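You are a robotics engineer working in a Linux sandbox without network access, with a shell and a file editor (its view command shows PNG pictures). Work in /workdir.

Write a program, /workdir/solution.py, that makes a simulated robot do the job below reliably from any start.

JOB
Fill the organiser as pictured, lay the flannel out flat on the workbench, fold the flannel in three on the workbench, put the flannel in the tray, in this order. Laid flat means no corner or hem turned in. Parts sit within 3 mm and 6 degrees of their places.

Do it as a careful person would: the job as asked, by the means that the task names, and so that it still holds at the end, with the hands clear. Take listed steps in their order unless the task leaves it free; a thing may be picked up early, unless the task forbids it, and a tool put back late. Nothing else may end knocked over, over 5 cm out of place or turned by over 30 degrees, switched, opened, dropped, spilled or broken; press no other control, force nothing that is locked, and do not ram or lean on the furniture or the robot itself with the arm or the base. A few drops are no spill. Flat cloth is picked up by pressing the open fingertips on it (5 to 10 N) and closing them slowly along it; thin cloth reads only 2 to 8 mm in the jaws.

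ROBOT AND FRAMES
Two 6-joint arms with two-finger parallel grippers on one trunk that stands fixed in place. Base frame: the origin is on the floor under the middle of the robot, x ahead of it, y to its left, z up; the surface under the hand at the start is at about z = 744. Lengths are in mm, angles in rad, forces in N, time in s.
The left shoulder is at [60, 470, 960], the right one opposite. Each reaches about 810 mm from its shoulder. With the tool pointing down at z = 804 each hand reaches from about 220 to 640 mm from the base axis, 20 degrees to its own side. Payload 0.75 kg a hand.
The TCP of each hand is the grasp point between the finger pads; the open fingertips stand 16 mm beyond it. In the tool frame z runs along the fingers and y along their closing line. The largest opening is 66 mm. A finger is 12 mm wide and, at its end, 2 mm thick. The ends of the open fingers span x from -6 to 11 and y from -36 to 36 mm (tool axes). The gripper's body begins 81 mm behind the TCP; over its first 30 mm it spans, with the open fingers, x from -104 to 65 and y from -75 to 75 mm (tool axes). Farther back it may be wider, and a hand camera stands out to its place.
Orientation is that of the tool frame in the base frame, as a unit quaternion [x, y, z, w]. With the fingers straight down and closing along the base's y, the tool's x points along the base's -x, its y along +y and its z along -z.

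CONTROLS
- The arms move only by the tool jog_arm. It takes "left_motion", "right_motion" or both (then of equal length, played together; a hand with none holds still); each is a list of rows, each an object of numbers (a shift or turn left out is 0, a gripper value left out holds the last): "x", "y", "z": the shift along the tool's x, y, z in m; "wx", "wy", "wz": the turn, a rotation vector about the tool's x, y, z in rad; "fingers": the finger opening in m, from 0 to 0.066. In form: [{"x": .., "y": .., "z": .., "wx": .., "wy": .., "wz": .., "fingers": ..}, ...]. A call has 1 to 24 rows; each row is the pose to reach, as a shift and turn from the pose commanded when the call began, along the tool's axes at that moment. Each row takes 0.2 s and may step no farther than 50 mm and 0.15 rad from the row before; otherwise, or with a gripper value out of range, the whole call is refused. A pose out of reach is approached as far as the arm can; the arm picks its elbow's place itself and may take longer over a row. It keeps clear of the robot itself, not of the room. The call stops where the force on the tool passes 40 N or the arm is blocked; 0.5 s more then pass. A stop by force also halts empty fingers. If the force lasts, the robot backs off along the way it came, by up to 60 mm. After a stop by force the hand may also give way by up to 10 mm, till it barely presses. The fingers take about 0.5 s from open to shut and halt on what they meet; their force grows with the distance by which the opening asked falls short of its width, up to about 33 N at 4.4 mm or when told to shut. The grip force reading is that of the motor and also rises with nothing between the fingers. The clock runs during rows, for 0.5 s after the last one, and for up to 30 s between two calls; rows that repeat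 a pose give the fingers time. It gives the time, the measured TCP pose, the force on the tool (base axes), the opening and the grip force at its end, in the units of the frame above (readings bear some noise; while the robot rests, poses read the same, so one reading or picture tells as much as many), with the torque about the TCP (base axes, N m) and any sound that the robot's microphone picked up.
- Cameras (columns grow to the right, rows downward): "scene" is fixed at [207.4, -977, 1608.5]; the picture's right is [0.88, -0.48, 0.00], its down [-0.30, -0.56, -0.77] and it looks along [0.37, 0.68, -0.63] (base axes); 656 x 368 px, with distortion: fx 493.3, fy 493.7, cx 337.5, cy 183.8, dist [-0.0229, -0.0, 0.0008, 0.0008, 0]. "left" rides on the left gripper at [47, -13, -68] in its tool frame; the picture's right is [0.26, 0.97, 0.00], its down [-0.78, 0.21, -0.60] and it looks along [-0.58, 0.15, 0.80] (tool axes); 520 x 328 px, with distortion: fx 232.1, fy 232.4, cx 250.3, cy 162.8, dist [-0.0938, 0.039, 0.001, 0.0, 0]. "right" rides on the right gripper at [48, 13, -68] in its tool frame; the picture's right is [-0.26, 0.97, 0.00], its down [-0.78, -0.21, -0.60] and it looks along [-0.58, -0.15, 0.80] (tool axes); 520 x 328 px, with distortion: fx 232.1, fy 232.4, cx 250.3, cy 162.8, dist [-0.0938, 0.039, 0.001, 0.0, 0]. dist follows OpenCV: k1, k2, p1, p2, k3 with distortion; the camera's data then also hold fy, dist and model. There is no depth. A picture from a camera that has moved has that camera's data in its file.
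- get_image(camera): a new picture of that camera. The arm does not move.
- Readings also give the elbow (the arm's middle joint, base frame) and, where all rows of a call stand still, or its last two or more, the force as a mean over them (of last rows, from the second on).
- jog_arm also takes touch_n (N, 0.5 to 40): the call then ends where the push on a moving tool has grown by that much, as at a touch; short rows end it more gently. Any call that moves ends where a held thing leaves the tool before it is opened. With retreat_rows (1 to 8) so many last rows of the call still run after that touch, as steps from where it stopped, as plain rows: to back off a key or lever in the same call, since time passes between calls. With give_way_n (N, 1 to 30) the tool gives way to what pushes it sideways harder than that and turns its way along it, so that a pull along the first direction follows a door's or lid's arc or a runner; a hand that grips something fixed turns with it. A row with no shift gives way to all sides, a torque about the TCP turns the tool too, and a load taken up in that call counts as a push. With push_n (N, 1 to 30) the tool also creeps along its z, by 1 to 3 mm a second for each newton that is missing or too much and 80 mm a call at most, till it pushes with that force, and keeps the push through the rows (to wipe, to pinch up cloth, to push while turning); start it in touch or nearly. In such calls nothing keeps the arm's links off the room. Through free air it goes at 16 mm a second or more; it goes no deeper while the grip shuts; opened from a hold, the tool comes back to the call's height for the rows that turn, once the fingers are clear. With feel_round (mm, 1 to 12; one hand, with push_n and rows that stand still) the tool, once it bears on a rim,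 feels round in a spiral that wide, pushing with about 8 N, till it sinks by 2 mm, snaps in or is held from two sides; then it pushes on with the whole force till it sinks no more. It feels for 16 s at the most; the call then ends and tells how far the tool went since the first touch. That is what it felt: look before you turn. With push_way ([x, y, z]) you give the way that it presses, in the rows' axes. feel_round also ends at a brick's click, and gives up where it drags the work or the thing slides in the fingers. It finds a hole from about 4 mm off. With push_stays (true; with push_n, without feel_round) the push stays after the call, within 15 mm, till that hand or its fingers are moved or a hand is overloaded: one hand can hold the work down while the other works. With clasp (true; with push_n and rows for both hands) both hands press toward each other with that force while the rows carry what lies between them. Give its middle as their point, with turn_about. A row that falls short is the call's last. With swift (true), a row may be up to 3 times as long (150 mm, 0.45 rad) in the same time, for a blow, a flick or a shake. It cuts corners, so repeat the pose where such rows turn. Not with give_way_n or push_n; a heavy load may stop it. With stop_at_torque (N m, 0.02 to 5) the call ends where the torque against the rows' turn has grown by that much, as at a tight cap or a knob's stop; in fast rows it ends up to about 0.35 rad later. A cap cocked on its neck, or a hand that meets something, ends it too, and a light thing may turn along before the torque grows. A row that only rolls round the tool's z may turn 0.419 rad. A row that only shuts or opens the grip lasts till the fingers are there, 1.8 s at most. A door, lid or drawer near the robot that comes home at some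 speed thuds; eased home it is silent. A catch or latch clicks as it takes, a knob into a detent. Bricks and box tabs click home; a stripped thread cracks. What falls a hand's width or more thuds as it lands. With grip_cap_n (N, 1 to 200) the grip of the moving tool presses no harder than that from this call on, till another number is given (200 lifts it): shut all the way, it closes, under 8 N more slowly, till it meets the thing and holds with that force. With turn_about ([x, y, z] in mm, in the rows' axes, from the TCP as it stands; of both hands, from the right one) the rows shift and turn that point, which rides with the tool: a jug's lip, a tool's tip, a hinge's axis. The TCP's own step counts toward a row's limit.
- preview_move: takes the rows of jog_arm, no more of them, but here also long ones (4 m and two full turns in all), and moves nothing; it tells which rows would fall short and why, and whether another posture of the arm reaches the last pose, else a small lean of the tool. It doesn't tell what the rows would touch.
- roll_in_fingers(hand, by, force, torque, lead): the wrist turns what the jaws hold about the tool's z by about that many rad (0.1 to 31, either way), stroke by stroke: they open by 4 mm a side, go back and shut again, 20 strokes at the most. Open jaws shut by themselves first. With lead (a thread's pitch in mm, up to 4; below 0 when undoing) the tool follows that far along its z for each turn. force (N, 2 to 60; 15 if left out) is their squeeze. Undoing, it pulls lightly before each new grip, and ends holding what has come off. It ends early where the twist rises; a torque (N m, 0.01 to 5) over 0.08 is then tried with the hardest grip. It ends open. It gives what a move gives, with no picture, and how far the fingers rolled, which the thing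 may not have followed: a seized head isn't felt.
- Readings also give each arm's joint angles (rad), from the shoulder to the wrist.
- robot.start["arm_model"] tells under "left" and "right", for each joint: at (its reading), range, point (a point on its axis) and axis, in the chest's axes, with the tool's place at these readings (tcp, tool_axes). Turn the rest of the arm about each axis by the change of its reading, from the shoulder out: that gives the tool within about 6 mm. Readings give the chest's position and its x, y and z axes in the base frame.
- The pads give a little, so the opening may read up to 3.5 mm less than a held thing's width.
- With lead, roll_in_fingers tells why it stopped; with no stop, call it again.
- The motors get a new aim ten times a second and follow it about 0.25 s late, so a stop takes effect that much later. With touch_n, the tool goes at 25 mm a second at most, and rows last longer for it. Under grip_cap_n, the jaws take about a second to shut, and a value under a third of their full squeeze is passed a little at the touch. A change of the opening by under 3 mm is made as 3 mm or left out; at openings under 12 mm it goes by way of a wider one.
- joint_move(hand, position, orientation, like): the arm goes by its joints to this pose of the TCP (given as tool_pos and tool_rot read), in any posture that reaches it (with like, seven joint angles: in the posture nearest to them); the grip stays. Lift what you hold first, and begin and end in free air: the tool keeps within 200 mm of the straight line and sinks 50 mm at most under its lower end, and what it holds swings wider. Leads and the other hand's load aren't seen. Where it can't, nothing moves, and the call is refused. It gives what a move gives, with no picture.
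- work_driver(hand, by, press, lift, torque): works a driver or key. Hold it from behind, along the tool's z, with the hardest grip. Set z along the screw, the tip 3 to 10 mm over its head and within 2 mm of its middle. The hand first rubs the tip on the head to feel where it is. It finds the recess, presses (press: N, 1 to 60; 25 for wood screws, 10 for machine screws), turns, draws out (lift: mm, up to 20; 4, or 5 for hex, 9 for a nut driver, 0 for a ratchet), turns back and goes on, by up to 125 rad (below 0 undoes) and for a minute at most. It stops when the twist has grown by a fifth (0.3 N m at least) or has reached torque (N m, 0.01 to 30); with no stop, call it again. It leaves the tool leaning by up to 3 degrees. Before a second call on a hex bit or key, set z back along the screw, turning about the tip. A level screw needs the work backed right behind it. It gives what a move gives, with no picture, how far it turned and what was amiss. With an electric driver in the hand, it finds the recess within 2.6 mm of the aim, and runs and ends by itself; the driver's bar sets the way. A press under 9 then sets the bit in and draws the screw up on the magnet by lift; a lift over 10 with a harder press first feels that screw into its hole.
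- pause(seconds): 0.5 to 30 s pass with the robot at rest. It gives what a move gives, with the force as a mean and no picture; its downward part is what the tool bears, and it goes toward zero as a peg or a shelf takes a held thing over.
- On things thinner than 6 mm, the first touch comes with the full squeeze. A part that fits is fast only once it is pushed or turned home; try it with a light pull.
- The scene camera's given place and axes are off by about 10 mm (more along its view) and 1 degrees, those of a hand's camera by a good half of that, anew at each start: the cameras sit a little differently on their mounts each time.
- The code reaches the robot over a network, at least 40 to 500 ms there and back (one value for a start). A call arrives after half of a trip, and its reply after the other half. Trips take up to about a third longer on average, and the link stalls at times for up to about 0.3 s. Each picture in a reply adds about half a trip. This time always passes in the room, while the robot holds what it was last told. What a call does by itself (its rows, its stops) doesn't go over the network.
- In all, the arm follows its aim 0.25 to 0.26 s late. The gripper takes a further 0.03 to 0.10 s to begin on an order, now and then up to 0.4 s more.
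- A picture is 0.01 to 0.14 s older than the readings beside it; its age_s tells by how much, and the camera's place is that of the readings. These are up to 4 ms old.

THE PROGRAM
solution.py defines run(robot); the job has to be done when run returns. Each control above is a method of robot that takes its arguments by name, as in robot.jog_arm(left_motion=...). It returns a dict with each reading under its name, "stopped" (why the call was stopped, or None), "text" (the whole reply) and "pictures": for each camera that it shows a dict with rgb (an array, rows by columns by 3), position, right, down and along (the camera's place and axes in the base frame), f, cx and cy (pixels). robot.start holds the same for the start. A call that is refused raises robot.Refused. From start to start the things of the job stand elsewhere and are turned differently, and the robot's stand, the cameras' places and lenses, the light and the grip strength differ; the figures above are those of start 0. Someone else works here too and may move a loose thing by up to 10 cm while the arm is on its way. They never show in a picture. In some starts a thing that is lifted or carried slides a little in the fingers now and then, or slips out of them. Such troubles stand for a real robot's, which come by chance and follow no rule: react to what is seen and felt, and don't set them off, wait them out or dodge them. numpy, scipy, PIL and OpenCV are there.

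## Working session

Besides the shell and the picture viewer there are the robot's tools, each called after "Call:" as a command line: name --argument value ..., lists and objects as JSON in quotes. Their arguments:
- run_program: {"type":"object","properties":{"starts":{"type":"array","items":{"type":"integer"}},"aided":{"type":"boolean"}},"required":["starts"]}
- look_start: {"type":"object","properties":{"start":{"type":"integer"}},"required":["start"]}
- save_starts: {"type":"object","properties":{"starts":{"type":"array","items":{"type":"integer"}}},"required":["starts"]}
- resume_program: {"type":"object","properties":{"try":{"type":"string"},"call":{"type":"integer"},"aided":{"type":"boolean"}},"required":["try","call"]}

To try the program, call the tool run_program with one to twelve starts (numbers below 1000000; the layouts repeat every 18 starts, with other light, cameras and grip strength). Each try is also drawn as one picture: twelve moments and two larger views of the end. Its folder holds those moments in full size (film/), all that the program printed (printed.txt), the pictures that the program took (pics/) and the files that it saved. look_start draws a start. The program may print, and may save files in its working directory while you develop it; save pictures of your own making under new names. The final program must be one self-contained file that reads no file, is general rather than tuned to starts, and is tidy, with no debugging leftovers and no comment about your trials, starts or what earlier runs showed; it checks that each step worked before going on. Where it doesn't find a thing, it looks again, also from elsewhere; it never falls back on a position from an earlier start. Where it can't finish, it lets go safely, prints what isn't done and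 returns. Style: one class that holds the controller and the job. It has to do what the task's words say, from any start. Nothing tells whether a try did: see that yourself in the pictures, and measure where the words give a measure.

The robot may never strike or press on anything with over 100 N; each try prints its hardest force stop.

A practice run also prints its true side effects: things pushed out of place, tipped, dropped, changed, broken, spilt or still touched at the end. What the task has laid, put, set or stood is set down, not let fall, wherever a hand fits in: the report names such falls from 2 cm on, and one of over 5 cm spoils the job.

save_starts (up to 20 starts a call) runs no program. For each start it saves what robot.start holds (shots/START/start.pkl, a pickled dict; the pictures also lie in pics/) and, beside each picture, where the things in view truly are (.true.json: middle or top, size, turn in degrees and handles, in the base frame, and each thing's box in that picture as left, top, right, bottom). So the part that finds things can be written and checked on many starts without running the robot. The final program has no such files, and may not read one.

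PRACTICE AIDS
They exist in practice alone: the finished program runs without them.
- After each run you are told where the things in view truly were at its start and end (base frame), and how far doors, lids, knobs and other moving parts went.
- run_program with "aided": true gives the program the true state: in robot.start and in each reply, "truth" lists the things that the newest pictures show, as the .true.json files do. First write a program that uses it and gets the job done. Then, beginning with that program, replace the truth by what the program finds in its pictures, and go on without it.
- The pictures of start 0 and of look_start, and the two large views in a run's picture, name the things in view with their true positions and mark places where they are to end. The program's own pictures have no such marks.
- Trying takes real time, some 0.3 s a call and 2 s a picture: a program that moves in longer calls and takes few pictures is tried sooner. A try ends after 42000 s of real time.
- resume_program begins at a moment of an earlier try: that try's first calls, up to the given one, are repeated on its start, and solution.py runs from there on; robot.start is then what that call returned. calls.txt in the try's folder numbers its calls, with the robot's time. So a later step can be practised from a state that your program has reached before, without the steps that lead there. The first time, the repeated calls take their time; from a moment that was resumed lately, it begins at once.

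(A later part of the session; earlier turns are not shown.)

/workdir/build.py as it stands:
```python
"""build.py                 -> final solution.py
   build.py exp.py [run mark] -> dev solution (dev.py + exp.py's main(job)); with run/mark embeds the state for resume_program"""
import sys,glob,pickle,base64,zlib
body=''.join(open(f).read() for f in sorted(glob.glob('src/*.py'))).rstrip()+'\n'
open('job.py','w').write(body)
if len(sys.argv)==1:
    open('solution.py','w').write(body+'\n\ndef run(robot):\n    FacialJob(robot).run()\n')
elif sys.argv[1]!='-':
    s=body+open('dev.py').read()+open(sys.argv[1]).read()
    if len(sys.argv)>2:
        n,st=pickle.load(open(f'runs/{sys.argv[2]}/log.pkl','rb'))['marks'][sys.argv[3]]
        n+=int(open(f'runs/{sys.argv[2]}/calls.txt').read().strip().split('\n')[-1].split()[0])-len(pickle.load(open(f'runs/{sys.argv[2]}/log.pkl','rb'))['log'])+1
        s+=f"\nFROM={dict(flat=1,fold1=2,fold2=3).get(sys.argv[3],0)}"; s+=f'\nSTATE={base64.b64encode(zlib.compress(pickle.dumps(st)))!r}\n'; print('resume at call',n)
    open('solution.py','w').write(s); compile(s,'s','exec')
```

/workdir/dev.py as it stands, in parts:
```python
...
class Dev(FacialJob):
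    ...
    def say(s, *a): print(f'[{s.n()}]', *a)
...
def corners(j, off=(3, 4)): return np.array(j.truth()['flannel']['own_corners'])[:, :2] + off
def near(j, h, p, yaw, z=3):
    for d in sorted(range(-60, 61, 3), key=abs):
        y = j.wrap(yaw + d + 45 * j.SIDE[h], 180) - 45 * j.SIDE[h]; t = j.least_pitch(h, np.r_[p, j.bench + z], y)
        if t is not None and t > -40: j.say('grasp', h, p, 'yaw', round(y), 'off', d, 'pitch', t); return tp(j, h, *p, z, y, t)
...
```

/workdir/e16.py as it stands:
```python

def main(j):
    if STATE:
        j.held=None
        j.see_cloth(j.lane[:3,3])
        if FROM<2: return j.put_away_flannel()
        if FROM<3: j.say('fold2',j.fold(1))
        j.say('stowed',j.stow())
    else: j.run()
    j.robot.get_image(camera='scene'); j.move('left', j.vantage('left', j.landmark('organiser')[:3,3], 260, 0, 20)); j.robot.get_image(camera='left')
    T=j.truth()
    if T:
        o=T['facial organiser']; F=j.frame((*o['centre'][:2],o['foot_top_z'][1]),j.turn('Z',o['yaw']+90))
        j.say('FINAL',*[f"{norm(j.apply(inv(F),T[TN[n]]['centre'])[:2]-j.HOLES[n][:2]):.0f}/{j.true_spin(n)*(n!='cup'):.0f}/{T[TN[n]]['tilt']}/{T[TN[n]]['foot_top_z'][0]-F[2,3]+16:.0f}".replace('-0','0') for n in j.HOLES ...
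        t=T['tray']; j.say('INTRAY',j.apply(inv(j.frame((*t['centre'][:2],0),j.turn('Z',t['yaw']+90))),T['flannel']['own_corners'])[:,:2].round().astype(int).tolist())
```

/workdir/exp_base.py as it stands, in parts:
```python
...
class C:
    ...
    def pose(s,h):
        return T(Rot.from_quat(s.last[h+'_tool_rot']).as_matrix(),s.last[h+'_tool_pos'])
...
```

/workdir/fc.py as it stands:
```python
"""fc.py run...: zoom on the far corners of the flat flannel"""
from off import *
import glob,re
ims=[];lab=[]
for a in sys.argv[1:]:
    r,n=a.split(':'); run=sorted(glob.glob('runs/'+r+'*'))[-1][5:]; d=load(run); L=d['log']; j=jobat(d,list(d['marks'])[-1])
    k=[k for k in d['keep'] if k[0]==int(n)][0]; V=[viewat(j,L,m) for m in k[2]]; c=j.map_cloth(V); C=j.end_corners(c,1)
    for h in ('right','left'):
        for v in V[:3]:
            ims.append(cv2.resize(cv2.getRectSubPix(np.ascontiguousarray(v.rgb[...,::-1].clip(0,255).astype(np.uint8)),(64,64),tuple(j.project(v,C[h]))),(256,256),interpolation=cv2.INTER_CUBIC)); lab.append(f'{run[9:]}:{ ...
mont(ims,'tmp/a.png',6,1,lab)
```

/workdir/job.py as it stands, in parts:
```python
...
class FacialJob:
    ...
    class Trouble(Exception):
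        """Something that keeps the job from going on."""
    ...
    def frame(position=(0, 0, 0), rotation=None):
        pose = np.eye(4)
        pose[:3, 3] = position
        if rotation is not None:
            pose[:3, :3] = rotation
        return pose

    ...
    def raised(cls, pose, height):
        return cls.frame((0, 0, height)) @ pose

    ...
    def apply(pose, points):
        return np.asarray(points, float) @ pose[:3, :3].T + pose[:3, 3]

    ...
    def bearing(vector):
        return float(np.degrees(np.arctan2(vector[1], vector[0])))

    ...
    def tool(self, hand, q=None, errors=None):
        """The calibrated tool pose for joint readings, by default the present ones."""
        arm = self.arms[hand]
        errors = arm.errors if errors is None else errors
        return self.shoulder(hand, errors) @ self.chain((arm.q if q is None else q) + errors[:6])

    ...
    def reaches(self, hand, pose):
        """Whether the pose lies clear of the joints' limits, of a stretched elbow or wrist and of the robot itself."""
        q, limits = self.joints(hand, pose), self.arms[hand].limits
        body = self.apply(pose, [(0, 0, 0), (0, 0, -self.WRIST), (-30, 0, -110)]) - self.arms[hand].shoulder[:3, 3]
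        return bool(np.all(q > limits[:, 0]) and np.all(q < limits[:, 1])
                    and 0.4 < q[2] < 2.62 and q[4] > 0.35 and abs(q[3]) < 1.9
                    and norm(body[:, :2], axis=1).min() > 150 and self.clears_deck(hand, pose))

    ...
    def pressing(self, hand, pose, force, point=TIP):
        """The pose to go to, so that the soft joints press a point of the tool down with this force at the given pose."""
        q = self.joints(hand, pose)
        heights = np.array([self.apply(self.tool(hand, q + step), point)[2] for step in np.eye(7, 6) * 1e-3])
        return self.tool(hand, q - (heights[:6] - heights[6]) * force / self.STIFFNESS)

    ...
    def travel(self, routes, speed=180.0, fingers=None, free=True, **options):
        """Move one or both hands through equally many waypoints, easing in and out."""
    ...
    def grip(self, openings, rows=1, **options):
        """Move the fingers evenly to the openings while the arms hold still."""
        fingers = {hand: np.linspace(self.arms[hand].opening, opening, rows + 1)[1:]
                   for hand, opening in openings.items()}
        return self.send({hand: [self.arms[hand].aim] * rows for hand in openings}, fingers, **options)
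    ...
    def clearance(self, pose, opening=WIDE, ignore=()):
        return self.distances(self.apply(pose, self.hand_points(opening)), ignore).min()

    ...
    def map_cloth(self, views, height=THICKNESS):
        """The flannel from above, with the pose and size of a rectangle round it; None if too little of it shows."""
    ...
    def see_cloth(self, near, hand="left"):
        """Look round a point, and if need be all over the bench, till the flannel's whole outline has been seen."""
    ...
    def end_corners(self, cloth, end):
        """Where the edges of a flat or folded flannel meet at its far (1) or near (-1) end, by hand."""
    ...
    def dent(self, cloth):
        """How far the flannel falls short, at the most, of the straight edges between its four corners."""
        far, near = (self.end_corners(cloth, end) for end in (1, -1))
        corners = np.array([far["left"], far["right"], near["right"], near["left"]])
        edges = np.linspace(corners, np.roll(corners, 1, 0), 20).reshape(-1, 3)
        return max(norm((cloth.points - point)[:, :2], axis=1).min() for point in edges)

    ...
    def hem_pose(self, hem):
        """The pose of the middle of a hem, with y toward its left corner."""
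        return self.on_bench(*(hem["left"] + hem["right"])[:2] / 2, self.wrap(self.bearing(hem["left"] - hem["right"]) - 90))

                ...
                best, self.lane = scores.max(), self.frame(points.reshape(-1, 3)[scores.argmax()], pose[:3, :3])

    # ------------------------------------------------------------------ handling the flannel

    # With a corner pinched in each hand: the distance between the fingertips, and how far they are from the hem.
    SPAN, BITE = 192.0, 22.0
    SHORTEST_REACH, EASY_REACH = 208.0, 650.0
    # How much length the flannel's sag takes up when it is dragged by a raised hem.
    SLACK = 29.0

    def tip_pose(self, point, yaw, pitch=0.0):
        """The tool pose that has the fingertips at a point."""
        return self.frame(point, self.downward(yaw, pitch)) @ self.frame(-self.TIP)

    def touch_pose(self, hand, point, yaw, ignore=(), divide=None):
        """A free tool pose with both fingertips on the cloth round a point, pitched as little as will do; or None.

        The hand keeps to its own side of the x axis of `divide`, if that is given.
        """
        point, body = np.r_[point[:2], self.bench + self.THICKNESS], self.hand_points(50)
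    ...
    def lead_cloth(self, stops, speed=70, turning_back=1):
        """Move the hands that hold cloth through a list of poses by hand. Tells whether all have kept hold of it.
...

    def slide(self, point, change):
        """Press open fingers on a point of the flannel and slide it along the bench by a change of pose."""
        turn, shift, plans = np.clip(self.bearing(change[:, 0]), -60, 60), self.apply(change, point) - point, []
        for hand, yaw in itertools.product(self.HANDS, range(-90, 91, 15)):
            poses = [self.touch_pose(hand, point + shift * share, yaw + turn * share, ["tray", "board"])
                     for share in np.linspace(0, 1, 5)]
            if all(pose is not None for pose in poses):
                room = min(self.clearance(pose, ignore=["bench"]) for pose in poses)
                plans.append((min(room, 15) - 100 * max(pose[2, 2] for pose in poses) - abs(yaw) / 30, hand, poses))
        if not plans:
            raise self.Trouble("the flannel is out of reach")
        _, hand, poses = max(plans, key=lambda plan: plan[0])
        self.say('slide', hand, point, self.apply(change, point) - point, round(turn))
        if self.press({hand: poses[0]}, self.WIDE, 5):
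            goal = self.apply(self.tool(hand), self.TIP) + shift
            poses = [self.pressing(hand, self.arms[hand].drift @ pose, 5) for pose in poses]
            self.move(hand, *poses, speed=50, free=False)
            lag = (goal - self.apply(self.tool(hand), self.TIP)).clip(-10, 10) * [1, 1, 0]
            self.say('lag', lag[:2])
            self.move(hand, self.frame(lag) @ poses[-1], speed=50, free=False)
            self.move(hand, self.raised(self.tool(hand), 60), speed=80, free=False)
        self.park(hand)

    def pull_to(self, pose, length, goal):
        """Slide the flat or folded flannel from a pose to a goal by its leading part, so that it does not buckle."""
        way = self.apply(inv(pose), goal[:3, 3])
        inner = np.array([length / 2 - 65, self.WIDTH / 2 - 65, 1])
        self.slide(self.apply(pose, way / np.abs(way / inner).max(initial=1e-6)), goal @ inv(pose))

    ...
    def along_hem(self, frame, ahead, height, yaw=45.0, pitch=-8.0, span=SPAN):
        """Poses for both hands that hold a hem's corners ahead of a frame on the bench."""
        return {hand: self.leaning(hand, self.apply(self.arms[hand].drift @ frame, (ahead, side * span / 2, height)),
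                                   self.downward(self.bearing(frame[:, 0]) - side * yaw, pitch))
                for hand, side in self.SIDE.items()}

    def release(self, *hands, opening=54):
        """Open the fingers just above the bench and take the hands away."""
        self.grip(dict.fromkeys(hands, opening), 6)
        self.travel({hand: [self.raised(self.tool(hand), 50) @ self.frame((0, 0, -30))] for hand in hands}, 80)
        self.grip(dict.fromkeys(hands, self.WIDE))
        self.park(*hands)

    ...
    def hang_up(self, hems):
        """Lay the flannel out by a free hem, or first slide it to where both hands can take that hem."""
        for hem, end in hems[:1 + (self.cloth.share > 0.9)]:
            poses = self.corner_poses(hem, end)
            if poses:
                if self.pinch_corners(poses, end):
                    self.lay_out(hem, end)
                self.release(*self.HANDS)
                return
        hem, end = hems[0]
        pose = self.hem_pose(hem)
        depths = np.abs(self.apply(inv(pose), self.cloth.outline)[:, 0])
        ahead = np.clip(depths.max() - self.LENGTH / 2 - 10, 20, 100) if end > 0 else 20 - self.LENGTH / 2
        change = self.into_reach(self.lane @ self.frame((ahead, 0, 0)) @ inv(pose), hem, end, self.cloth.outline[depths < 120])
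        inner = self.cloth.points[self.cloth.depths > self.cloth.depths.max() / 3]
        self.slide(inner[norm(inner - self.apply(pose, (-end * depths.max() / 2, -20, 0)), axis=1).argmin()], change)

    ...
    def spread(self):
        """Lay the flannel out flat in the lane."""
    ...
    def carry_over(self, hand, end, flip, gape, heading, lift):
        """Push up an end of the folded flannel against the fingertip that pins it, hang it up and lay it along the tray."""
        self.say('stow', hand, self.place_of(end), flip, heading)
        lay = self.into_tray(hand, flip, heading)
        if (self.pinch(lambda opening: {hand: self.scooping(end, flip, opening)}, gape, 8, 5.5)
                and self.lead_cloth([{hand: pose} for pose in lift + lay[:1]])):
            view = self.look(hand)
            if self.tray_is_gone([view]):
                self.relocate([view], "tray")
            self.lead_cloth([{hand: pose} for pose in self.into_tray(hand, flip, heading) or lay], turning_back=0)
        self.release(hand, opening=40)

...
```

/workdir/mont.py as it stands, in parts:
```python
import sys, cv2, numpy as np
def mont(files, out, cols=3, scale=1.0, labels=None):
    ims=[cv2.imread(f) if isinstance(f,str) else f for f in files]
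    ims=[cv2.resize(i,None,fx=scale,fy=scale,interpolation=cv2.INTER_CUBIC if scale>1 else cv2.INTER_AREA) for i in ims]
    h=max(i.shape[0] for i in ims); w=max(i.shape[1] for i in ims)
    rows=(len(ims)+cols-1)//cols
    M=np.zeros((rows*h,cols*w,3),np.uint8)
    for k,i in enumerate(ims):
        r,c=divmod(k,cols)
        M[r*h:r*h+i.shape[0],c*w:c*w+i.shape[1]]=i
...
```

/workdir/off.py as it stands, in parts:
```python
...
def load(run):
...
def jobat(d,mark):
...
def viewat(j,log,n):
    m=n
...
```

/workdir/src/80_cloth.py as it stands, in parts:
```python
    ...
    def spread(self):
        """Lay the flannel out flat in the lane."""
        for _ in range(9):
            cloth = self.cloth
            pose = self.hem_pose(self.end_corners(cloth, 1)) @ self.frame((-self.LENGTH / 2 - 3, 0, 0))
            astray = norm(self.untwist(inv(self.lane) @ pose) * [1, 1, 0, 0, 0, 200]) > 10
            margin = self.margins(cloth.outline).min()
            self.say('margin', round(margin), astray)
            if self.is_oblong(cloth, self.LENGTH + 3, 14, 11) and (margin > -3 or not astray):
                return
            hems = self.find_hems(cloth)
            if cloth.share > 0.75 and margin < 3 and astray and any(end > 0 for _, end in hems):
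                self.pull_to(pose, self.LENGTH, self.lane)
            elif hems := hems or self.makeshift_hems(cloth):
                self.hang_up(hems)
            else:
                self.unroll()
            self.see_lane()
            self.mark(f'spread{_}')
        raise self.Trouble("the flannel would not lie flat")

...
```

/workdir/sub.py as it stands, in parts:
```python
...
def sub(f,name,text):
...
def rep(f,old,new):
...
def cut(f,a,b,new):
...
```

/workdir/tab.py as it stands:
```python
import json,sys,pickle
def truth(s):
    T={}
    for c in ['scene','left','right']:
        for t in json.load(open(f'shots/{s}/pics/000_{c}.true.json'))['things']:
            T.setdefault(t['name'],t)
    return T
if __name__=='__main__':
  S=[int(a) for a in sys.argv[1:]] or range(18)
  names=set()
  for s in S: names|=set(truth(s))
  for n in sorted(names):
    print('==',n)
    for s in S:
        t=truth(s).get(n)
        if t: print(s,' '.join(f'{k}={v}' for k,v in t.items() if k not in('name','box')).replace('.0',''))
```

```bash
cd /workdir && python3 - <<'EOF'
from sub import *
sub('80_cloth','lay_out','''    def apart(self, frame, height, span, wider):
        """Poses along a hem with each hand as much farther out as it has room for, and a little ahead."""
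        options = [self.along_hem(frame, more / 6, height, span=span + more) for more in np.linspace(wider, 0, 7)]
        return {hand: next((poses for poses in options if self.has_room(hand, poses[hand])), options[-1])[hand]
                for hand in self.HANDS}

    def has_room(self, hand, pose):
        return self.reaches(hand, pose) and self.clearance(pose, self.LOOSE, ["bench"]) > 3

    def smooth(self, frame, span):
        """Let go of a hem that has been laid down, and stroke the pleats out of its corners."""
        self.grip(dict.fromkeys(self.HANDS, 24), 4)
        for wider in (0, 90):
            poses = self.apart(frame, self.THICKNESS, span, wider)
            self.travel({hand: [self.pressing(hand, pose, 2)] for hand, pose in poses.items()}, 40, free=False)
            self.st('smoothed')
        self.travel({hand: [self.raised(self.tool(hand), 15)] for hand in self.HANDS}, 60, free=False)

    def lay_out(self, hem, end):
        """Hang the flannel up by its pinched far (1) or near (-1) hem and trail it out along the lane."""
        span = np.interp(norm(hem["left"] - hem["right"]), (self.NARROWEST, 218), (self.NARROWEST - 25, self.SPAN))
        start, stop = self.hem_pose(hem), functools.partial(self.along_hem, span=span)
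        for short in range(0, 120, 4):
            far = self.lane @ self.frame((self.LENGTH / 2 - self.BITE - short, 0, 0))
            if all(itertools.starmap(self.has_room, stop(far, 0, 15).items())):
                break
        self.say('short', short)
        stops = [stop(start, -end * ahead, height, 90 - 45 * end) for ahead, height in [(25, 50), (70, 220)]]
        if end < 0:
            stops.append(stop(start, 90, 330, 90, -24))
        stops += [stop(far, max(ahead, self.SHORTEST_REACH + 20 - far[0, 3]), height)
                  for ahead, height in [(-390, 420), (-350, 340), (-160, 165)]]
        if self.lead_cloth(stops + [self.apart(far, 15, span, 24)], 110):
            if all(itertools.starmap(self.has_room, stop(far, 0, self.THICKNESS).items())):
                self.smooth(far, span)
''')
rep('80_cloth','''                    self.lay_out(hem, end)
                self.release(*self.HANDS)''','''                    self.lay_out(hem, end)
                self.release(*self.HANDS, opening=self.LOOSE)''')
rep('85_tray','opening=40','opening=self.LOOSE')
rep('80_cloth','''    SLACK = 29.0
''','''    SLACK = 29.0
    # An opening at which pinched cloth comes free.
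    LOOSE = 40.0
''')
cut('80_cloth','    def slide(self, point, change):',"        self.say('slide'",'''    def plan_slide(self, points, change):
        """The first of some points by which a hand can slide the flannel, with the best hand and its poses."""
        turn = np.clip(self.bearing(change[:, 0]), -60, 60)
        for point in points:
            shift, plans = self.apply(change, point) - point, []
            for hand, yaw in itertools.product(self.HANDS, range(-90, 91, 15)):
                poses = (self.touch_pose(hand, point + shift * share, yaw + turn * share, ["tray", "board"])
                         for share in np.linspace(0, 1, 5))
                poses = list(itertools.takewhile(lambda pose: pose is not None, poses))
                if len(poses) == 5:
                    room = min(self.clearance(pose, ignore=["bench"]) for pose in poses)
                    plans.append((min(room, 15) - 100 * max(pose[2, 2] for pose in poses) - abs(yaw) / 30, hand, poses))
            if plans:
                return point, *max(plans, key=lambda plan: plan[0])[1:]
        raise self.Trouble("the flannel is out of reach")

    def slide(self, points, change):
        """Press open fingers on one of some points of the flannel and slide it along the bench by a change of pose."""
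        point, hand, poses = self.plan_slide(points, change)
        shift = self.apply(change, point) - point
''')
rep('80_cloth',"self.apply(change, point) - point, round(turn))","shift, round(self.bearing(change[:, 0])))")
rep('80_cloth','''        self.slide(self.apply(pose, way / np.abs(way / inner).max(initial=1e-6)), goal @ inv(pose))''','''        leading = way / np.abs(way / inner).max(initial=1e-6)
        self.slide(self.apply(pose, np.linspace(leading, np.zeros(3), 5)), goal @ inv(pose))''')
rep('80_cloth','''        self.slide(inner[norm(inner - self.apply(pose, (-end * depths.max() / 2, -20, 0)), axis=1).argmin()], change)''','''        middle = self.apply(pose, (-end * depths.max() / 2, -20, 0))
        self.slide([inner[norm(inner - middle + (nearer, 0, 0), axis=1).argmin()] for nearer in (0, 40, 80)], change)''')
EOF
cat > e20.py <<'EOF'

VERBOSE=False
class Dev(Dev):
    def st(s,t=''):
        if t=='smoothed': st(s,t)
def main(j):
    j.held=None
    j.see_cloth(j.lane[:3,3]); j.spread()
EOF
python3 build.py e20.py 049_start111 spread1;  python3 build.py e20.py 049_start101 spread0
```

```text
resume at call 332
resume at call 258
```

Call:
resume_program --try "049_start101" --call 258 --aided true

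```text
start 101: the program ran to its end; ended at 568 s after 37 calls; force stops 0; side effects: none; picture: runs/050_start101/film.png
truly, at the start (base frame, mm): cleanser bottle middle [388.0, 305.0, 800.0], turned -85.0 degrees; rose toner flask middle [343.0, 482.0, 798.0], turned -44.0 degrees; serum dropper bottle middle [394.0, 402.0, 795.0], turned -63.0 degrees; clay mask pot middle [311.0, 373.0, 779.0], turned -151.0 degrees; mask mixing cup middle [281.0, 266.0, 777.0], turned -49.0 degrees; eye balm pot middle [260.0, 476.0, 777.0], turned -94.0 degrees; flannel middle [482.0, 92.0, 765.0], its own corners [[510.0, 2.0, 751.0], [497.0, 72.0, 751.0], [509.0, 278.0, 759.0], [629.0, 66.0, 752.0]], 41% lying open; workbench top [637.0, 58.0, 748.0], turned -85.0 degrees; cloth tray top [481.0, -221.0, 752.0], turned -114.0 degrees; tray middle [481.0, -221.0, 758.0], turned -114.0 degrees
truly, at the end (base frame, mm): cleanser bottle middle [535.0, 460.0, 810.0], turned -84.0 degrees; rose toner flask middle [541.0, 395.0, 808.0], turned -84.0 degrees; serum dropper bottle middle [547.0, 329.0, 805.0], turned -84.0 degrees; clay mask pot middle [475.0, 455.0, 789.0], turned -86.0 degrees; mask mixing cup middle [481.0, 389.0, 787.0], turned 175.0 degrees; eye balm pot middle [488.0, 323.0, 787.0], turned -84.0 degrees; flannel middle [513.0, 82.0, 751.0], its own corners [[286.0, 19.0, 751.0], [363.0, 250.0, 757.0], [734.0, 138.0, 751.0], [661.0, -91.0, 760.0]], 100% lying open; workbench top [637.0, 58.0, 748.0], turned -85.0 degrees; cloth tray top [481.0, -221.0, 752.0], turned -114.0 degrees; facial kit board middle [416.0, 383.0, 752.0], turned -85.0 degrees; facial organiser middle [510.0, 392.0, 769.0], turned -85.0 degrees; tray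 middle [481.0, -221.0, 758.0], turned -114.0 degrees
```

```bash
cd /workdir && tail -9 runs/050*/out.txt | cut -c1-220; python3 fc.py 050:37; python3 build.py e20.py 049_start111 spread1
```

```text
[12] pressed -1.0 2.4
[13] pressed 0.1 0.2
[14] short 0
[23] smoothed l [686.8 138.1   8.6] o23.2 r [643.  -66.9   7.8] o23.6 [[280, 22, 751], [363, 252, 757], [697, 142, 760], [654, -68, 757]] 0.96 774.0
[25] smoothed l [693.5 140.8   9.3] o24.3 r [638.1 -99.3   7.3] o23.9 [[286, 19, 751], [363, 250, 757], [727, 134, 753], [654, -98, 760]] 1.0 765.0
[37] cloth 3 1.0 [510.8  80.4 -16.7] [398. 251.] [[-195, -127, 3], [-191, 116, 9], [197, 120, 3], [196, -120, 12]] 1.0 12
[37] MARK spread0
[37] margin 7 True
[37] oblong [-2.  0.  1. -1.] 8
resume at call 332
```

Call:
resume_program --try "049_start111" --call 332 --aided true

```text
start 111: the program ran to its end; ended at 747 s after 57 calls; force stops 0; side effects: none; picture: runs/051_start111/film.png
truly, at the start (base frame, mm): cleanser bottle middle [292.0, 441.0, 764.0], turned -2.0 degrees; rose toner flask middle [399.0, 307.0, 796.0], turned 92.0 degrees; serum dropper bottle middle [402.0, 256.0, 793.0], turned -91.0 degrees; clay mask pot middle [300.0, 287.0, 777.0], turned 64.0 degrees; mask mixing cup middle [321.0, 180.0, 775.0], turned -91.0 degrees; eye balm pot middle [417.0, 375.0, 775.0], turned 80.0 degrees; flannel middle [469.0, -41.0, 763.0], its own corners [[486.0, -135.0, 749.0], [482.0, -63.0, 748.0], [518.0, 140.0, 757.0], [612.0, -84.0, 750.0]], 41% lying open; workbench top [619.0, -94.0, 746.0], turned -91.0 degrees; cloth tray top [446.0, -424.0, 750.0], turned -108.0 degrees; facial kit board middle [437.0, 255.0, 750.0], turned -91.0 degrees; facial organiser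 middle [532.0, 253.0, 767.0], turned -91.0 degrees; tray middle [446.0, -424.0, 756.0], turned -108.0 degrees
truly, at the end (base frame, mm): cleanser bottle middle [565.0, 319.0, 808.0], turned -90.0 degrees; rose toner flask middle [564.0, 253.0, 806.0], turned 89.0 degrees; serum dropper bottle middle [562.0, 187.0, 803.0], turned -93.0 degrees; clay mask pot middle [506.0, 320.0, 787.0], turned -92.0 degrees; mask mixing cup middle [504.0, 254.0, 785.0], turned 61.0 degrees; eye balm pot middle [502.0, 188.0, 785.0], turned -94.0 degrees; flannel middle [447.0, -6.0, 749.0], its own corners [[638.0, -136.0, 753.0], [643.0, 104.0, 758.0], [258.0, 125.0, 754.0], [248.0, -118.0, 749.0]], 100% lying open; workbench top [619.0, -94.0, 746.0], turned -91.0 degrees; cloth tray top [446.0, -424.0, 750.0], turned -108.0 degrees; tray middle [446.0, -424.0, 756.0], turned -108.0 degrees; facial kit board middle [438.0, 256.0, 750.0], turned -91.0 degrees; facial organiser middle [533.0, 254.0, 767.0], turned -91.0 degrees
```

```bash
cd /workdir && grep -v "drift\|pressed" runs/051*/out.txt | cut -c1-220
```

```text
[7] cloth 3 0.46 [368.5 -20.2   1.2] [233. 245.] [[-28, -116, 4], [-12, -34, 2], [81, 125, 3], [112, -110, 10]] 0.47 54
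[7] margin 24 True
[7] oblong [-235. -165.  -11.  -74.] 17
[7] hems [3.8, 2.3]
[14] short 0
[31] cloth 3 1.01 [452.1 -24.2  -0.3] [399. 246.] [[-201, -123, 3], [-194, 120, 7], [190, 123, 3], [188, -117, 10]] 1.0 12
[31] MARK spread0
[31] margin 5 True
[31] oblong [ 1.  1.  1. -1.] 12
[31] hems [2.4, -2.1]
[39] short 0
[57] cloth 3 1.02 [445.9 -14.   -4.1] [402. 248.] [[195, -120, 7], [188, 120, 12], [-198, 122, 8], [-195, -121, 3]] 1.0 18
[57] MARK spread1
[57] margin 12 False
[57] oblong [2. 4. 1. 1.] 8
```

```bash
cd /workdir && cat > dm.py <<'EOF'
"""dm.py run:n...: map with corners"""
from off import *
import glob,re
ims=[];lab=[]
for a in sys.argv[1:]:
    r,n=a.split(':'); run=sorted(glob.glob('runs/'+r+'*'))[-1][5:]; d=load(run); L=d['log']; j=jobat(d,list(d['marks'])[-1])
    k=[k for k in d['keep'] if k[0]==int(n)][0]; V=[viewat(j,L,m) for m in k[2]]; c=j.map_cloth(V)
    im=np.full((450,300,3),255,np.uint8); P=lambda p:np.round(j.apply(inv(c.pose),p)[...,1::-1]*-1+[150,225]).astype(np.int32)
    cv2.fillPoly(im,[P(c.outline)],(200,120,160)); far,near=(j.end_corners(c,e) for e in(1,-1))
    cv2.polylines(im,[P(np.array([far['left'],far['right'],near['right'],near['left']]))],True,(0,0,255)); ims.append(im); lab.append(f'{a} {j.dent(c):.0f}')
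mont(ims,'tmp/a.png',5,1,lab)
EOF
python3 dm.py 051:31 049_start111:356 049_start101:282 049_start101:298 050:37
```

```text
(no output)
```

View /workdir/tmp/a.png

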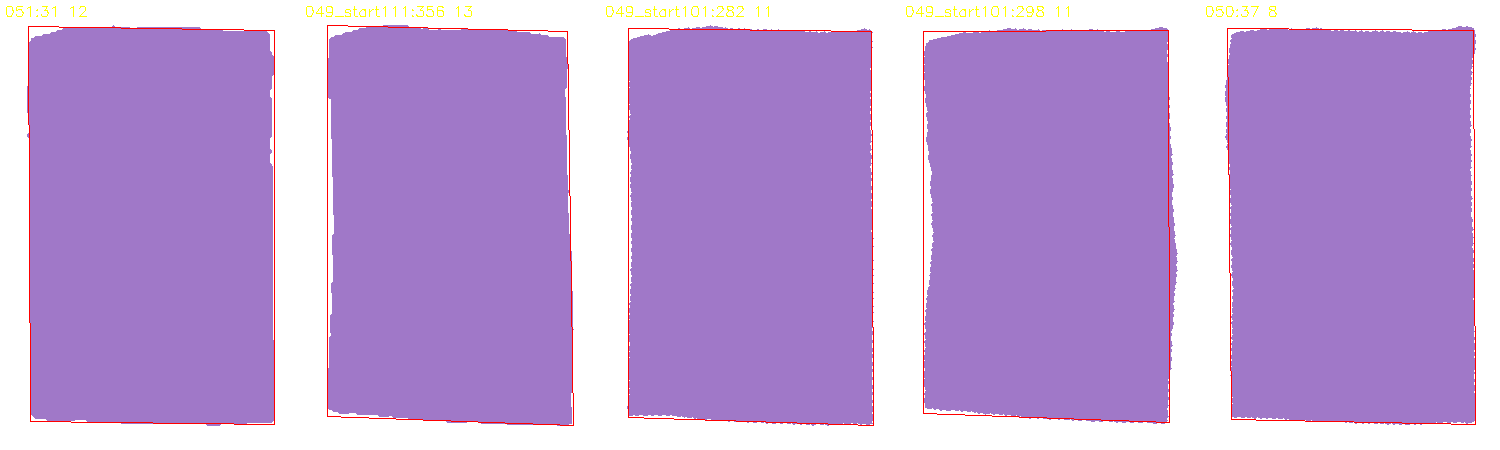

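```bash
cd /workdir && sed -i 's/self.LENGTH + 3, 14, 11)/self.LENGTH + 3, 14, 14)/' src/80_cloth.py && python3 build.py e16.py 049_start116 spread1
```

```text
resume at call 328
```

Call:
resume_program --try "049_start116" --call 328 --aided true

```text
start 116: the program ran to its end; ended at 786 s after 107 calls; force stops 0; side effects: none; picture: runs/052_start116/film.png
truly, at the start (base frame, mm): cleanser bottle middle [470.0, 286.0, 797.0], turned -91.0 degrees; rose toner flask middle [450.0, 542.0, 762.0], turned -70.0 degrees; serum dropper bottle middle [471.0, 361.0, 792.0], turned -91.0 degrees; clay mask pot middle [388.0, 404.0, 776.0], turned -174.0 degrees; mask mixing cup middle [392.0, 248.0, 775.0], turned -46.0 degrees; eye balm pot middle [362.0, 468.0, 774.0], turned -178.0 degrees; flannel middle [541.0, 64.0, 763.0], its own corners [[558.0, -30.0, 749.0], [553.0, 42.0, 748.0], [588.0, 245.0, 756.0], [684.0, 22.0, 749.0]], 41% lying open; workbench top [691.0, 12.0, 745.0], turned -91.0 degrees; cloth tray top [489.0, -199.0, 749.0], turned -96.0 degrees; tray middle [489.0, -199.0, 755.0], turned -96.0 degrees; facial kit board middle [506.0, 360.0, 749.0], turned -91.0 degrees; facial organiser middle [601.0, 359.0, 766.0], turned -91.0 degrees
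truly, at the end (base frame, mm): cleanser bottle middle [633.0, 424.0, 807.0], turned -90.0 degrees; rose toner flask middle [632.0, 358.0, 805.0], turned -90.0 degrees; serum dropper bottle middle [631.0, 292.0, 802.0], turned -93.0 degrees; clay mask pot middle [572.0, 425.0, 786.0], turned -89.0 degrees; mask mixing cup middle [572.0, 359.0, 785.0], turned 106.0 degrees; eye balm pot middle [571.0, 293.0, 784.0], turned -90.0 degrees; flannel middle [491.0, -213.0, 759.0], its own corners [[604.0, -160.0, 758.0], [372.0, -176.0, 758.0], [377.0, -282.0, 774.0], [612.0, -265.0, 775.0]], 35% lying open; workbench top [691.0, 12.0, 745.0], turned -91.0 degrees; cloth tray top [489.0, -199.0, 749.0], turned -96.0 degrees; facial kit board middle [506.0, 360.0, 749.0], turned -91.0 degrees; facial organiser middle [601.0, 359.0, 766.0], turned -91.0 degrees; tray middle [489.0, -199.0, 755.0], turned -96.0 degrees
```

```bash
cd /workdir && python3 o3.py 052; grep "slide\|margin\|cloth" runs/052*/out.txt | cut -c1-200
```

```text
== start116 L8: [7: 403x249 1.0 h15] sll [26: 401x247 1.0 h15] flat(-1 3 -1 -0 7) P4.2/3.3 [51: 280x256 .71 h20] fold1(-115 -115 1 5 7) P3.9/5.1 [76: 145x257 .38 h30] fold2(-125 -124 8 5 7) P8.7 [107: 146x268 .35 h36] tray(-3 2 6 8 5)-8.1,-5.2
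[7] cloth 3 1.01 [478.9  89.1  -5. ] [403. 249.] [[-196, -125, -2], [-191, 122, 7], [194, 124, 3], [195, -116, 15]] 1.0 15
[7] margin -30 True
[7] slide left [574.3  43.1 744.9] [ 32.7 -10.7   0. ] 3
[26] cloth 4 1.01 [510.6  75.1  -3.7] [401. 247.] [[-198, -125, 3], [-198, 120, 7], [186, 124, 3], [194, -119, 15]] 1.0 15
[26] margin 6 False
[51] cloth 3 0.71 [457.9  79.2  -5. ] [280. 256.] [[-19, -118, 12], [-19, 110, 14], [133, 120, 3], [136, -124, 15]] 0.71 20
[76] cloth 3 0.38 [392.2  83.1  -4.4] [145. 257.] [[48, -116, 10], [46, 117, 10], [-62, 111, 27], [-57, -111, 24]] 0.38 30
[107] cloth 4 0.38 [ 496.4 -214.   -86.1] [146. 268.] [[-48, 115, 13], [-45, -118, 13], [61, -119, 29], [58, 117, 30]] 0.35 36
```

```bash
cd /workdir && cat src/60*
```

```text
    # ------------------------------------------------------------------ filling the organiser

    # The height on each part at which the fingertips hold it, and their squeeze.
    GRIPS = {"cleanser": (40, 22), "toner": (38, 22), "serum": (29, 22), "clay pot": (26, 22), "cup": (27, 11),
             "eye balm": (24, 22)}
    GAP = 5.0
    HOVER = 42.0

    def middle(self, name):
        return self.apply(self.parts[name], (0, 0, self.size(name)[0] / 2))

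    def seat(self, name):
        """The pose of a part that sits in its hole with the label to the front."""
        return self.landmark("organiser") @ self.frame((*self.HOLES[name][:2], -self.HOLE_DEPTH))

    @staticmethod
    def tilt(pose):
        return np.degrees(np.arccos(np.clip(pose[2, 2], -1, 1)))

    def gape(self, name):
        """The opening at which the fingers pass a part."""
        return min(2 * (self.size(name)[1] + self.GAP), self.WIDE)

    def circle(self, target, distance, yaws, pitch):
        """Pictures of a point from several sides, beginning with the side nearest to the wrist's turn."""
        now = self.wrap(self.bearing(-self.tool("left")[:, 0]) + 45) - 45
        yaws = yaws if abs(yaws[0] - now) < abs(yaws[-1] - now) else yaws[::-1]
        return [view for view in [self.visit("left", target, distance, yaw, pitch) for yaw in yaws] if view]

    def find_parts(self):
        """Look over the board, and then farther afield, till every part's place is known."""
        views = []
        for spot in [(-85, 30), (-60, 130), (-70, -170), (110, 100), (110, -170), (0, -400)]:
            missing = [name for name in self.HOLES if name not in self.parts]
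            if not missing:
                break
            target = self.apply(self.landmark("board"), (*spot, 20))
            views = views[-2:] + self.circle(target, 360, (70, -10, -90, -160), 8)
            for name in missing:
                pose, share = self.seek(views, name, target, 280)
                if share > 0.45:
                    self.parts[name] = pose

    def review_parts(self, views):
        """Forget the loose parts that the pictures show to be gone from their places."""
        for name in set(self.parts) - set(self.seated):
            shown = [view for view in views if self.sample(
                self.uncovered(view, self.in_front(view, name, self.parts[name])),
                self.project(view, self.middle(name)[None]))[0] > 0.99]
            if shown and max(self.match([view], name, self.parts[name][None])[0] for view in shown) < -0.15:
                del self.parts[name]

    def inspect(self, name):
        """Measure a part's pose and its label's direction from close by."""
        for attempt in range(5):
            self.find_parts()
            if name not in self.parts:
                break
            target = self.middle(name)
            views = self.circle(target, 190, np.array([75, -40, -150]) + 15 * (attempt % 3), -8)
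            if len(views) < 3:
                views += self.circle(target, 200, (20, -100), 5)
            pose, share = self.seek(views, name, target, 120)
            self.parts[name] = pose
            if share < 0.45:
                del self.parts[name]
            self.review_parts(views)
            if name in self.parts and norm(self.middle(name) - target) < 30 and (
                    attempt > 1 or len(self.parts) == len(self.HOLES)):
                if self.tilt(pose) < 4:
                    pose = self.frame(pose[:3, 3], self.turn("Z", self.bearing(pose[:, 0])))
                    pose = self.refine(views, name, pose, (3, 3, 3, 0, 0, 0.1), (3, 2))[0]
                self.parts[name] = self.read_label(views, name, pose)[0] if name in self.LABELS else pose
                return
        raise self.Trouble(f"the {name} was not found")

    def hold(self, name, spin, lean=0.0):
        """The pose of the gripping tool in a part's frame."""
        height = self.GRIPS[name][0] - 5 * (abs(lean) > 25)
        return self.frame((0, 0, height), self.downward(spin, lean)) @ self.frame([0, 0, 4 * (abs(lean) > 25)] - self.TIP)

    def room(self, name, tool, lift=70):
        """The least clearance of the open hand on its way down to a part; below zero if the arm cannot go there."""
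        poses = [tool @ self.frame((0, 0, -back)) for back in (0, 25, 60)]
        if not all(self.reaches("left", pose) for pose in poses + [self.raised(tool, lift)]):
            return -100
        return min(self.clearance(pose, self.gape(name), [name]) for pose in poses[:2])

    def seat_lean(self, name):
        """How far the hand has to lean to bring a part over its hole without stretching the arm."""
        over = self.raised(self.seat(name), 100)
        return next((lean for lean in (0, -10) if self.joints("left", over @ self.hold(name, 0, lean))[2] > 0.52), -20)

    def part_points(self, name):
        return np.concatenate([self.around(colour, np.arange(0, 360, 15), *np.array(rings).T[..., None])[0].reshape(-1, 3)
                               for colour, rings in self.SHAPES[name].items()])

    def holds(self, name):
        """Whether the fingers have stopped at a part's width."""
        return self.held == name and abs(self.arms["left"].opening - 2 * self.size(name)[1] + 3) < 7

    def see_grasp(self, name):
        """Measure the held part's pose in the tool frame, as it may have slid or swung. Gives the picture."""
        view, tool = self.look("left"), self.tool("left")
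        pivot, fits = tool @ self.frame(self.TIP), []
        for slide, swing in itertools.product((0, 6, -6, 12), (0, 7, -7, 14, -14)):
            guess = pivot @ self.frame((0, 0, slide), self.turn("Y", swing)) @ self.frame(-self.TIP) @ self.grasp
            fits.append(self.refine([view], name, guess, (4, 0.6, 5, 0.015, 0.15, 0.03), (7, 5, 3, 2, 2), pivot))
            if fits[0][1] > 0.7:
                break
        pose, share = max(fits, key=lambda fit: fit[1] + (0.05 + 0.04 * (fit[1] > 0.58)) * (fit is fits[0]))
        self.say('held', len(fits), round(share, 2), self.untwist(inv(self.grasp) @ inv(tool) @ pose) * [1, 1, 1, 57, 57, 57], self.arms["left"].opening)
        if share > 0.4:
            self.grasp = inv(tool) @ pose
        return view

    def squeezed(self, name, grasp):
        """A part's pose in the tool frame once the fingers have centred it and turned it flat against them."""
        closing = grasp[1, :3] * [1, 1, 0]
        facing = grasp[:3, :3] @ self.unit(np.round(closing) if self.SQUARE in self.SHAPES[name] else closing)
        centre = self.apply(grasp, (0, 0, self.GRIPS[name][0]))
        return self.twist(np.r_[centre * [1, 0, 1], np.cross(facing, [0, 1, 0])]) @ self.frame(-centre) @ grasp

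    def pick(self, name, hold):
        """Take a last look at a part and grip it. Tells whether it is held."""
        reach = self.size(name)[0] - self.GRIPS[name][0] + 28 if self.tilt(self.parts[name]) < 45 else 55
        above = self.parts[name] @ hold @ self.frame((0, 0, -reach))
        rise = max(self.bench + self.HEADROOM + 17 - above[2, 3], 0)
        if self.move("left", self.raised(above, rise), above, opening=self.gape(name)):
            return False
        view = self.look("left")
        pose, share = self.refine([view], name, self.parts[name], (3, 3, 0, 0, 0, 0.03), (6, 4, 2, 2))
        self.say('last look', round(share, 2), (pose - self.parts[name])[:3, 3])
        if share < 0.35:
            return False
        self.settle({"left": pose @ hold @ self.frame((0, 0, -reach))}, 2.0, tries=2)
        if self.move("left", pose @ hold, speed=70):
            return False
        self.settle({"left": pose @ hold}, 1.0, tries=4)
        if norm((self.tool("left") - pose @ hold)[:3, 3]) > 6:
            return False
        self.grip({"left": 0}, 3, grip_cap_n=self.GRIPS[name][1])
        self.held, self.grasp = name, self.squeezed(name, inv(self.tool("left")) @ pose)
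        return self.holds(name)

    def carry(self, name, goal):
        """Carry the held part to a pose, as low as what stands in the way allows. Tells whether it got there."""
        first, last = self.tool("left"), goal @ inv(self.grasp)
        points = np.r_[self.hand_points(self.arms["left"].opening), self.apply(self.grasp, self.part_points(name))]
        for height in max(first[2, 3], last[2, 3]) + np.arange(0, 150, 8):
            ends = [self.raised(pose, height - pose[2, 3]) for pose in (first, last)]
            if all(self.distances(self.apply(pose, points), [name]).min() > 13
                   for pose in self.line("left", *ends, np.linspace(0, 1, 30))):
                break
        self.say('carry', round(height - first[2, 3]))
        for pose, speed in zip(ends + [last], (90, 150, 80)):
            stopped = self.move("left", pose, speed=speed)
            self.parts[name] = self.tool("left") @ self.grasp
            if stopped or not self.holds(name):
                return False
        return True

    def let_go(self, name):
        """Open the fingers round a part and lift the hand clear."""
        self.grip({"left": max(self.gape(name), self.arms["left"].opening)}, 3)
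        self.held = self.grasp = None
        tool = self.tool("left")
        back = tool @ self.frame((0, 0, -45))
        self.move("left", back, self.raised(back, max(self.bench + self.HEADROOM + 25 - back[2, 3], 0)), speed=90)

    def free_spots(self, name):
        """A few spots on the board, each with the space that a part would have round it there."""
        spots = self.grid(self.landmark("board") @ self.frame((-70, 0, 0)), (70, 88), 11).reshape(-1, 3)
        space = np.min([self.distances(spots + [0, 0, z], [name, "bench", "board"]) for z in (12, 40)], axis=0)
        space = np.minimum(space, (norm((spots - self.arms["left"].shoulder[:3, 3])[:, :2], axis=1) - 190) / 2)
        for _ in range(4):
            spot = spots[space.argmax()]
            yield spot, space.max() - self.size(name)[1]
            space[norm(spots - spot, axis=1) < 30] = -1

    def reposition(self, name):
        """Set a part on a free spot, upright and facing front as far as one grip can turn it."""
        pose, square = self.parts[name], self.SQUARE in self.SHAPES[name]
        quarters = int((self.tilt(pose) + 50) / 90)
        leans = np.arange(34, 60, 6) + 90 * (quarters - 1) if quarters else (0, 12, 24)
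        spins = [spin for spin in range(0, 360, 10) if not square or abs(self.wrap(spin, 90)) <= 10 * quarters]
        holds = [self.hold(name, spin, lean) for lean in sorted({*leans, *np.negative(leans)}, key=abs) for spin in spins]
        holds = [(min(self.room(name, pose @ hold), 7) - 5 * abs((pose @ hold)[2, 1]), hold) for hold in holds]
        holds = list(itertools.islice(((room, hold) for room, hold in sorted(holds, key=lambda item: -item[0])
                                       if room > -self.GAP / 2 and self.allows("left", pose @ hold)), 8))
        plans = []
        for (spot, space), spin, (here, hold) in itertools.product(self.free_spots(name), range(-160, 200, 20), holds):
            goal = self.frame(spot, self.turn("ZY", spin, 90 * (quarters == 2)))
            goal = self.raised(goal, spot[2] - self.apply(goal, self.part_points(name))[:, 2].min())
            there = self.room(name, goal @ hold)
            if min(there, space) > 0:
                plans.append((min(here, there / 2, space / 3) + min(there, space, 40) / 100 - abs(spin) / 500, goal, hold))
        for _, goal, hold in sorted(plans, key=lambda plan: -plan[0])[:40]:
            if self.allows("left", goal @ hold):
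                self.say('stand', name, round(_, 1), self.apply(inv(self.landmark("board")), goal[:3, 3]), hold[:3, 2] * 10)
                if self.pick(name, hold):
                    self.set_down(name, goal)
                self.let_go(name)
                return
        raise self.Trouble(f"the {name} is where the hand cannot take it")

    def set_down(self, name, goal):
        """Carry the held part to a pose on a level surface and lower it gently."""
        if self.carry(name, self.raised(goal, 18)):
            self.see_grasp(name)
            tool = goal @ inv(self.grasp)
            self.move("left", self.raised(tool, 5), speed=40)
            self.move("left", self.pressing("left", tool, 3), speed=15, free=False)
            self.parts[name] = goal

    def put_back(self, name):
        """Stand a part on a free spot of the board, if the hand still holds it."""
        if self.holds(name):
            spot, _ = next(self.free_spots(name))
            self.set_down(name, self.frame(spot, self.turn("Z", self.bearing(self.parts[name][:, 0]))))

    def plan_hold(self, name):
        """A grip with room both where the part stands and in its hole, or None."""
        square = self.SQUARE in self.SHAPES[name]
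        holds = {spin: self.hold(name, spin, self.seat_lean(name)) for spin in range(-180, 180, 90 if square else 10)}
        symmetry = 180 if square else 360 if name in self.LABELS else 10
        here, there = ({spin: self.room(name, pose @ hold, lift) for spin, hold in holds.items()}
                       for pose, lift in [(self.parts[name], 70), (self.seat(name), 100)])
        plans = [(min(here[first], there[last], 8) - (abs(first + 20) + abs(last + 20)) / 75, first, last)
                 for first in holds for last in holds
                 if (first - last) % symmetry == 0 and min(here[first], there[last] + self.GAP) > 2]
        for _, first, last in sorted(plans, reverse=True)[:20]:
            if self.allows("left", self.parts[name] @ holds[first]):
                self.say('plan', first, last, round(here[first], 1), round(there[last], 1))
                self.parts[name] = self.parts[name] @ self.frame(rotation=self.turn("Z", first - last))
                return holds[last] if there[last] > min(max(there.values()) - 2, 2) else None
        return None

    def see_hole(self, view, name):
        """Correct the organiser's place by the rims that show round the held part. Tells whether any did."""
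        covers = [(other, place, colour) for other, place in self.parts.items() for colour in self.SHAPES[other]]
        clear, seen = self.uncovered(view, covers), False
        empty = [other for other in self.HOLES if other not in self.seated]
        for names, reaches, spread in [(empty, (9, 5, 3, 2), (5, 5, 0, 0, 0, 0.02 * (len(empty) > 2))),
                                       ([name], (3, 2), (1, 1, 0, 0, 0, 0))]:
            camera, _, count, share = self.fit_edges(view, view.grey, clear, inv(self.landmark("organiser")) @ view.camera,
                                                     self.hole_edges(names, 3), reaches, spread)
            self.say('hole', count, round(share, 2), (view.camera @ inv(camera))[:2, 3] - self.places["organiser"][:2])
            if count > 15 and share > 0.65:
                self.places["organiser"], seen = self.place_of(view.camera @ inv(camera)), True
        return seen

    def insert(self, name):
        """Line the held part up with its hole by sight and lower it in. Tells whether it went in."""
        def over(height, nudge=(0, 0)):
            return self.frame((*nudge, self.HOLE_DEPTH + height)) @ self.seat(name)

        def lower(heights, nudge=(0, 0)):
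            self.follow({"left": [over(height, nudge) @ inv(self.grasp) for height in heights]}, free=False)
            self.parts[name] = self.tool("left") @ self.grasp
            self.say('in', (self.parts[name] - over(0))[:3, 3])
            return (over(0) - self.parts[name])[2, 3]

        if not self.carry(name, over(self.HOVER)):
            return False
        for nudge in [(0, 0), (0, 0), (1, 0), (-1, 0), (0, 1), (0, -1)]:
            self.settle({"left": over(self.HOVER) @ inv(self.grasp)}, 2.5, self.grasp[:3, 3], 2)
            view = self.see_grasp(name)
            self.parts[name] = self.tool("left") @ self.grasp
            if not (self.holds(name) and self.see_hole(view, name)
                    and self.room(name, over(-self.HOLE_DEPTH) @ inv(self.grasp)) > -self.GAP):
                return False
            self.move("left", over(4, nudge) @ inv(self.grasp), speed=35)
            self.settle({"left": over(3, nudge) @ inv(self.grasp)}, 0.8, self.grasp[:3, 3], 5)
            self.say('at', (self.tool("left") @ self.grasp - over(0))[:3, 3])
            if any(lower(heights, nudge) > 3 for heights in [(1, -1, -3, -4.5), (-5.5,), (-6,), (-6.5,)]):
                lower(np.linspace(-8, -self.HOLE_DEPTH - 2, 5))
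                self.seated.append(name)
                self.see_grasp(name)
                self.seated.remove(name)
                if (lower([-self.HOLE_DEPTH - 2.5]) > 0.7 * self.HOLE_DEPTH
                        and norm((self.parts[name] - over(0))[:2, 3]) < 4.5):
                    return True
            self.move("left", over(self.HOVER) @ inv(self.grasp), speed=40)
        return False

    def check_seat(self, name):
        """Look at a part in its hole. Gives by how much its label has yet to turn, or None if it is not seated."""
        seat, front = self.seat(name), self.places["organiser"][2]
        self.seated = list({*self.seated, name})
        target = self.apply(seat, (0, 0, self.size(name)[0] / 2))
        views = self.circle(target, 190, (front + 22, front - 22), -22)
        pose, share = self.refine(views, name, seat, (3, 3, 3, 0.03, 0.03, 0.05))
        cocked = [self.refine(views, name, seat @ self.frame((0, 0, 14), self.turn("ZYZ", way, 12, -way)) @ self.frame((0, 0, -11)),
                              (3, 3, 3, 0.1, 0.1, 0.05)) for way in range(0, 360, 60) if share < 0.62 and name == "cup"]
        self.say('seat', name, round(share, 2), (pose - seat)[:3, 3], round(self.tilt(pose), 1), len(views))
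        if (share < 0.45 or norm((pose - seat)[:3, 3]) > 5 or self.tilt(pose) > 6
                or any(self.tilt(rival) > 8 and fit > share + 0.07 for rival, fit in cocked)):
            self.seated.remove(name)
            return None
        self.parts[name] = self.frame(pose[:3, 3], seat[:3, :3])
        if name not in self.LABELS:
            return 0.0
        labelled, doubt = self.read_label(views, name, pose)
        if doubt > 8:
            labelled, doubt = self.read_label(views + self.circle(target, 190, (80, -90, -160), -15), name, pose)
        angle = self.wrap(front - self.bearing(labelled[:, 0]), 180 if self.SQUARE in self.SHAPES[name] else 360)
        self.say('label', round(angle, 1), doubt, 'true', self.true_spin(name))
        return angle if doubt < max(abs(angle), 8) else 0.0

    def turn_in_hole(self, name, angle):
        """Turn a seated round part by the angle, or as far as its neighbours leave room for."""
        seat, lean, spins = self.seat(name), self.seat_lean(name), np.arange(-200, 150, 5)
        rooms = np.array([self.room(name, seat @ self.hold(name, spin, lean)) for spin in spins])
        plans = [(min(rooms[np.abs(spins - first - turn / 2) <= abs(turn) / 2 + 2.5].min(), 3) + abs(turn) / 60
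                  - abs(first + turn / 2 + 20) / 1000, first, turn)
                 for turn in angle * np.array([1, 0.5, 0.34, 0.25]) for first in spins if -200 <= first + turn < 145]
        _, first, turn = max(plans)
        self.say('turn', first, turn, _)
        if self.pick(name, self.hold(name, first, lean)):
            start = self.raised(self.tool("left") @ self.grasp, 1)
            self.follow({"left": [start @ self.frame(rotation=self.turn("Z", step)) @ inv(self.grasp)
                                  for step in np.linspace(0, turn, int(abs(turn) / 5) + 3)]}, free=False)
        self.let_go(name)

    def face_front(self, name):
        """Turn a part in its hole till the label is to the front. Tells whether it sits there like that."""
        for turns in range(7):
            angle = self.check_seat(name)
            if angle is None or abs(angle) < 3.2 + turns / 3:
                return angle is not None
            self.turn_in_hole(name, angle)
        raise self.Trouble(f"the {name} would not turn in its hole")

    def place(self, name):
        """Bring one part into its hole, beginning anew whenever a step has not worked."""
        for _ in range(8):
            self.inspect(name)
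            self.say('inspected', name, self.middle(name), round(self.tilt(self.parts[name])))
            hold = self.plan_hold(name) if self.tilt(self.parts[name]) < 40 else None
            if hold is None:
                self.reposition(name)
                continue
            taken = self.pick(name, hold)
            if taken and not self.insert(name):
                self.put_back(name)
            self.let_go(name)
            if taken and self.face_front(name):
                return
            self.find_again("left", "organiser")
        raise self.Trouble(f"the {name} would not go into its hole")
```

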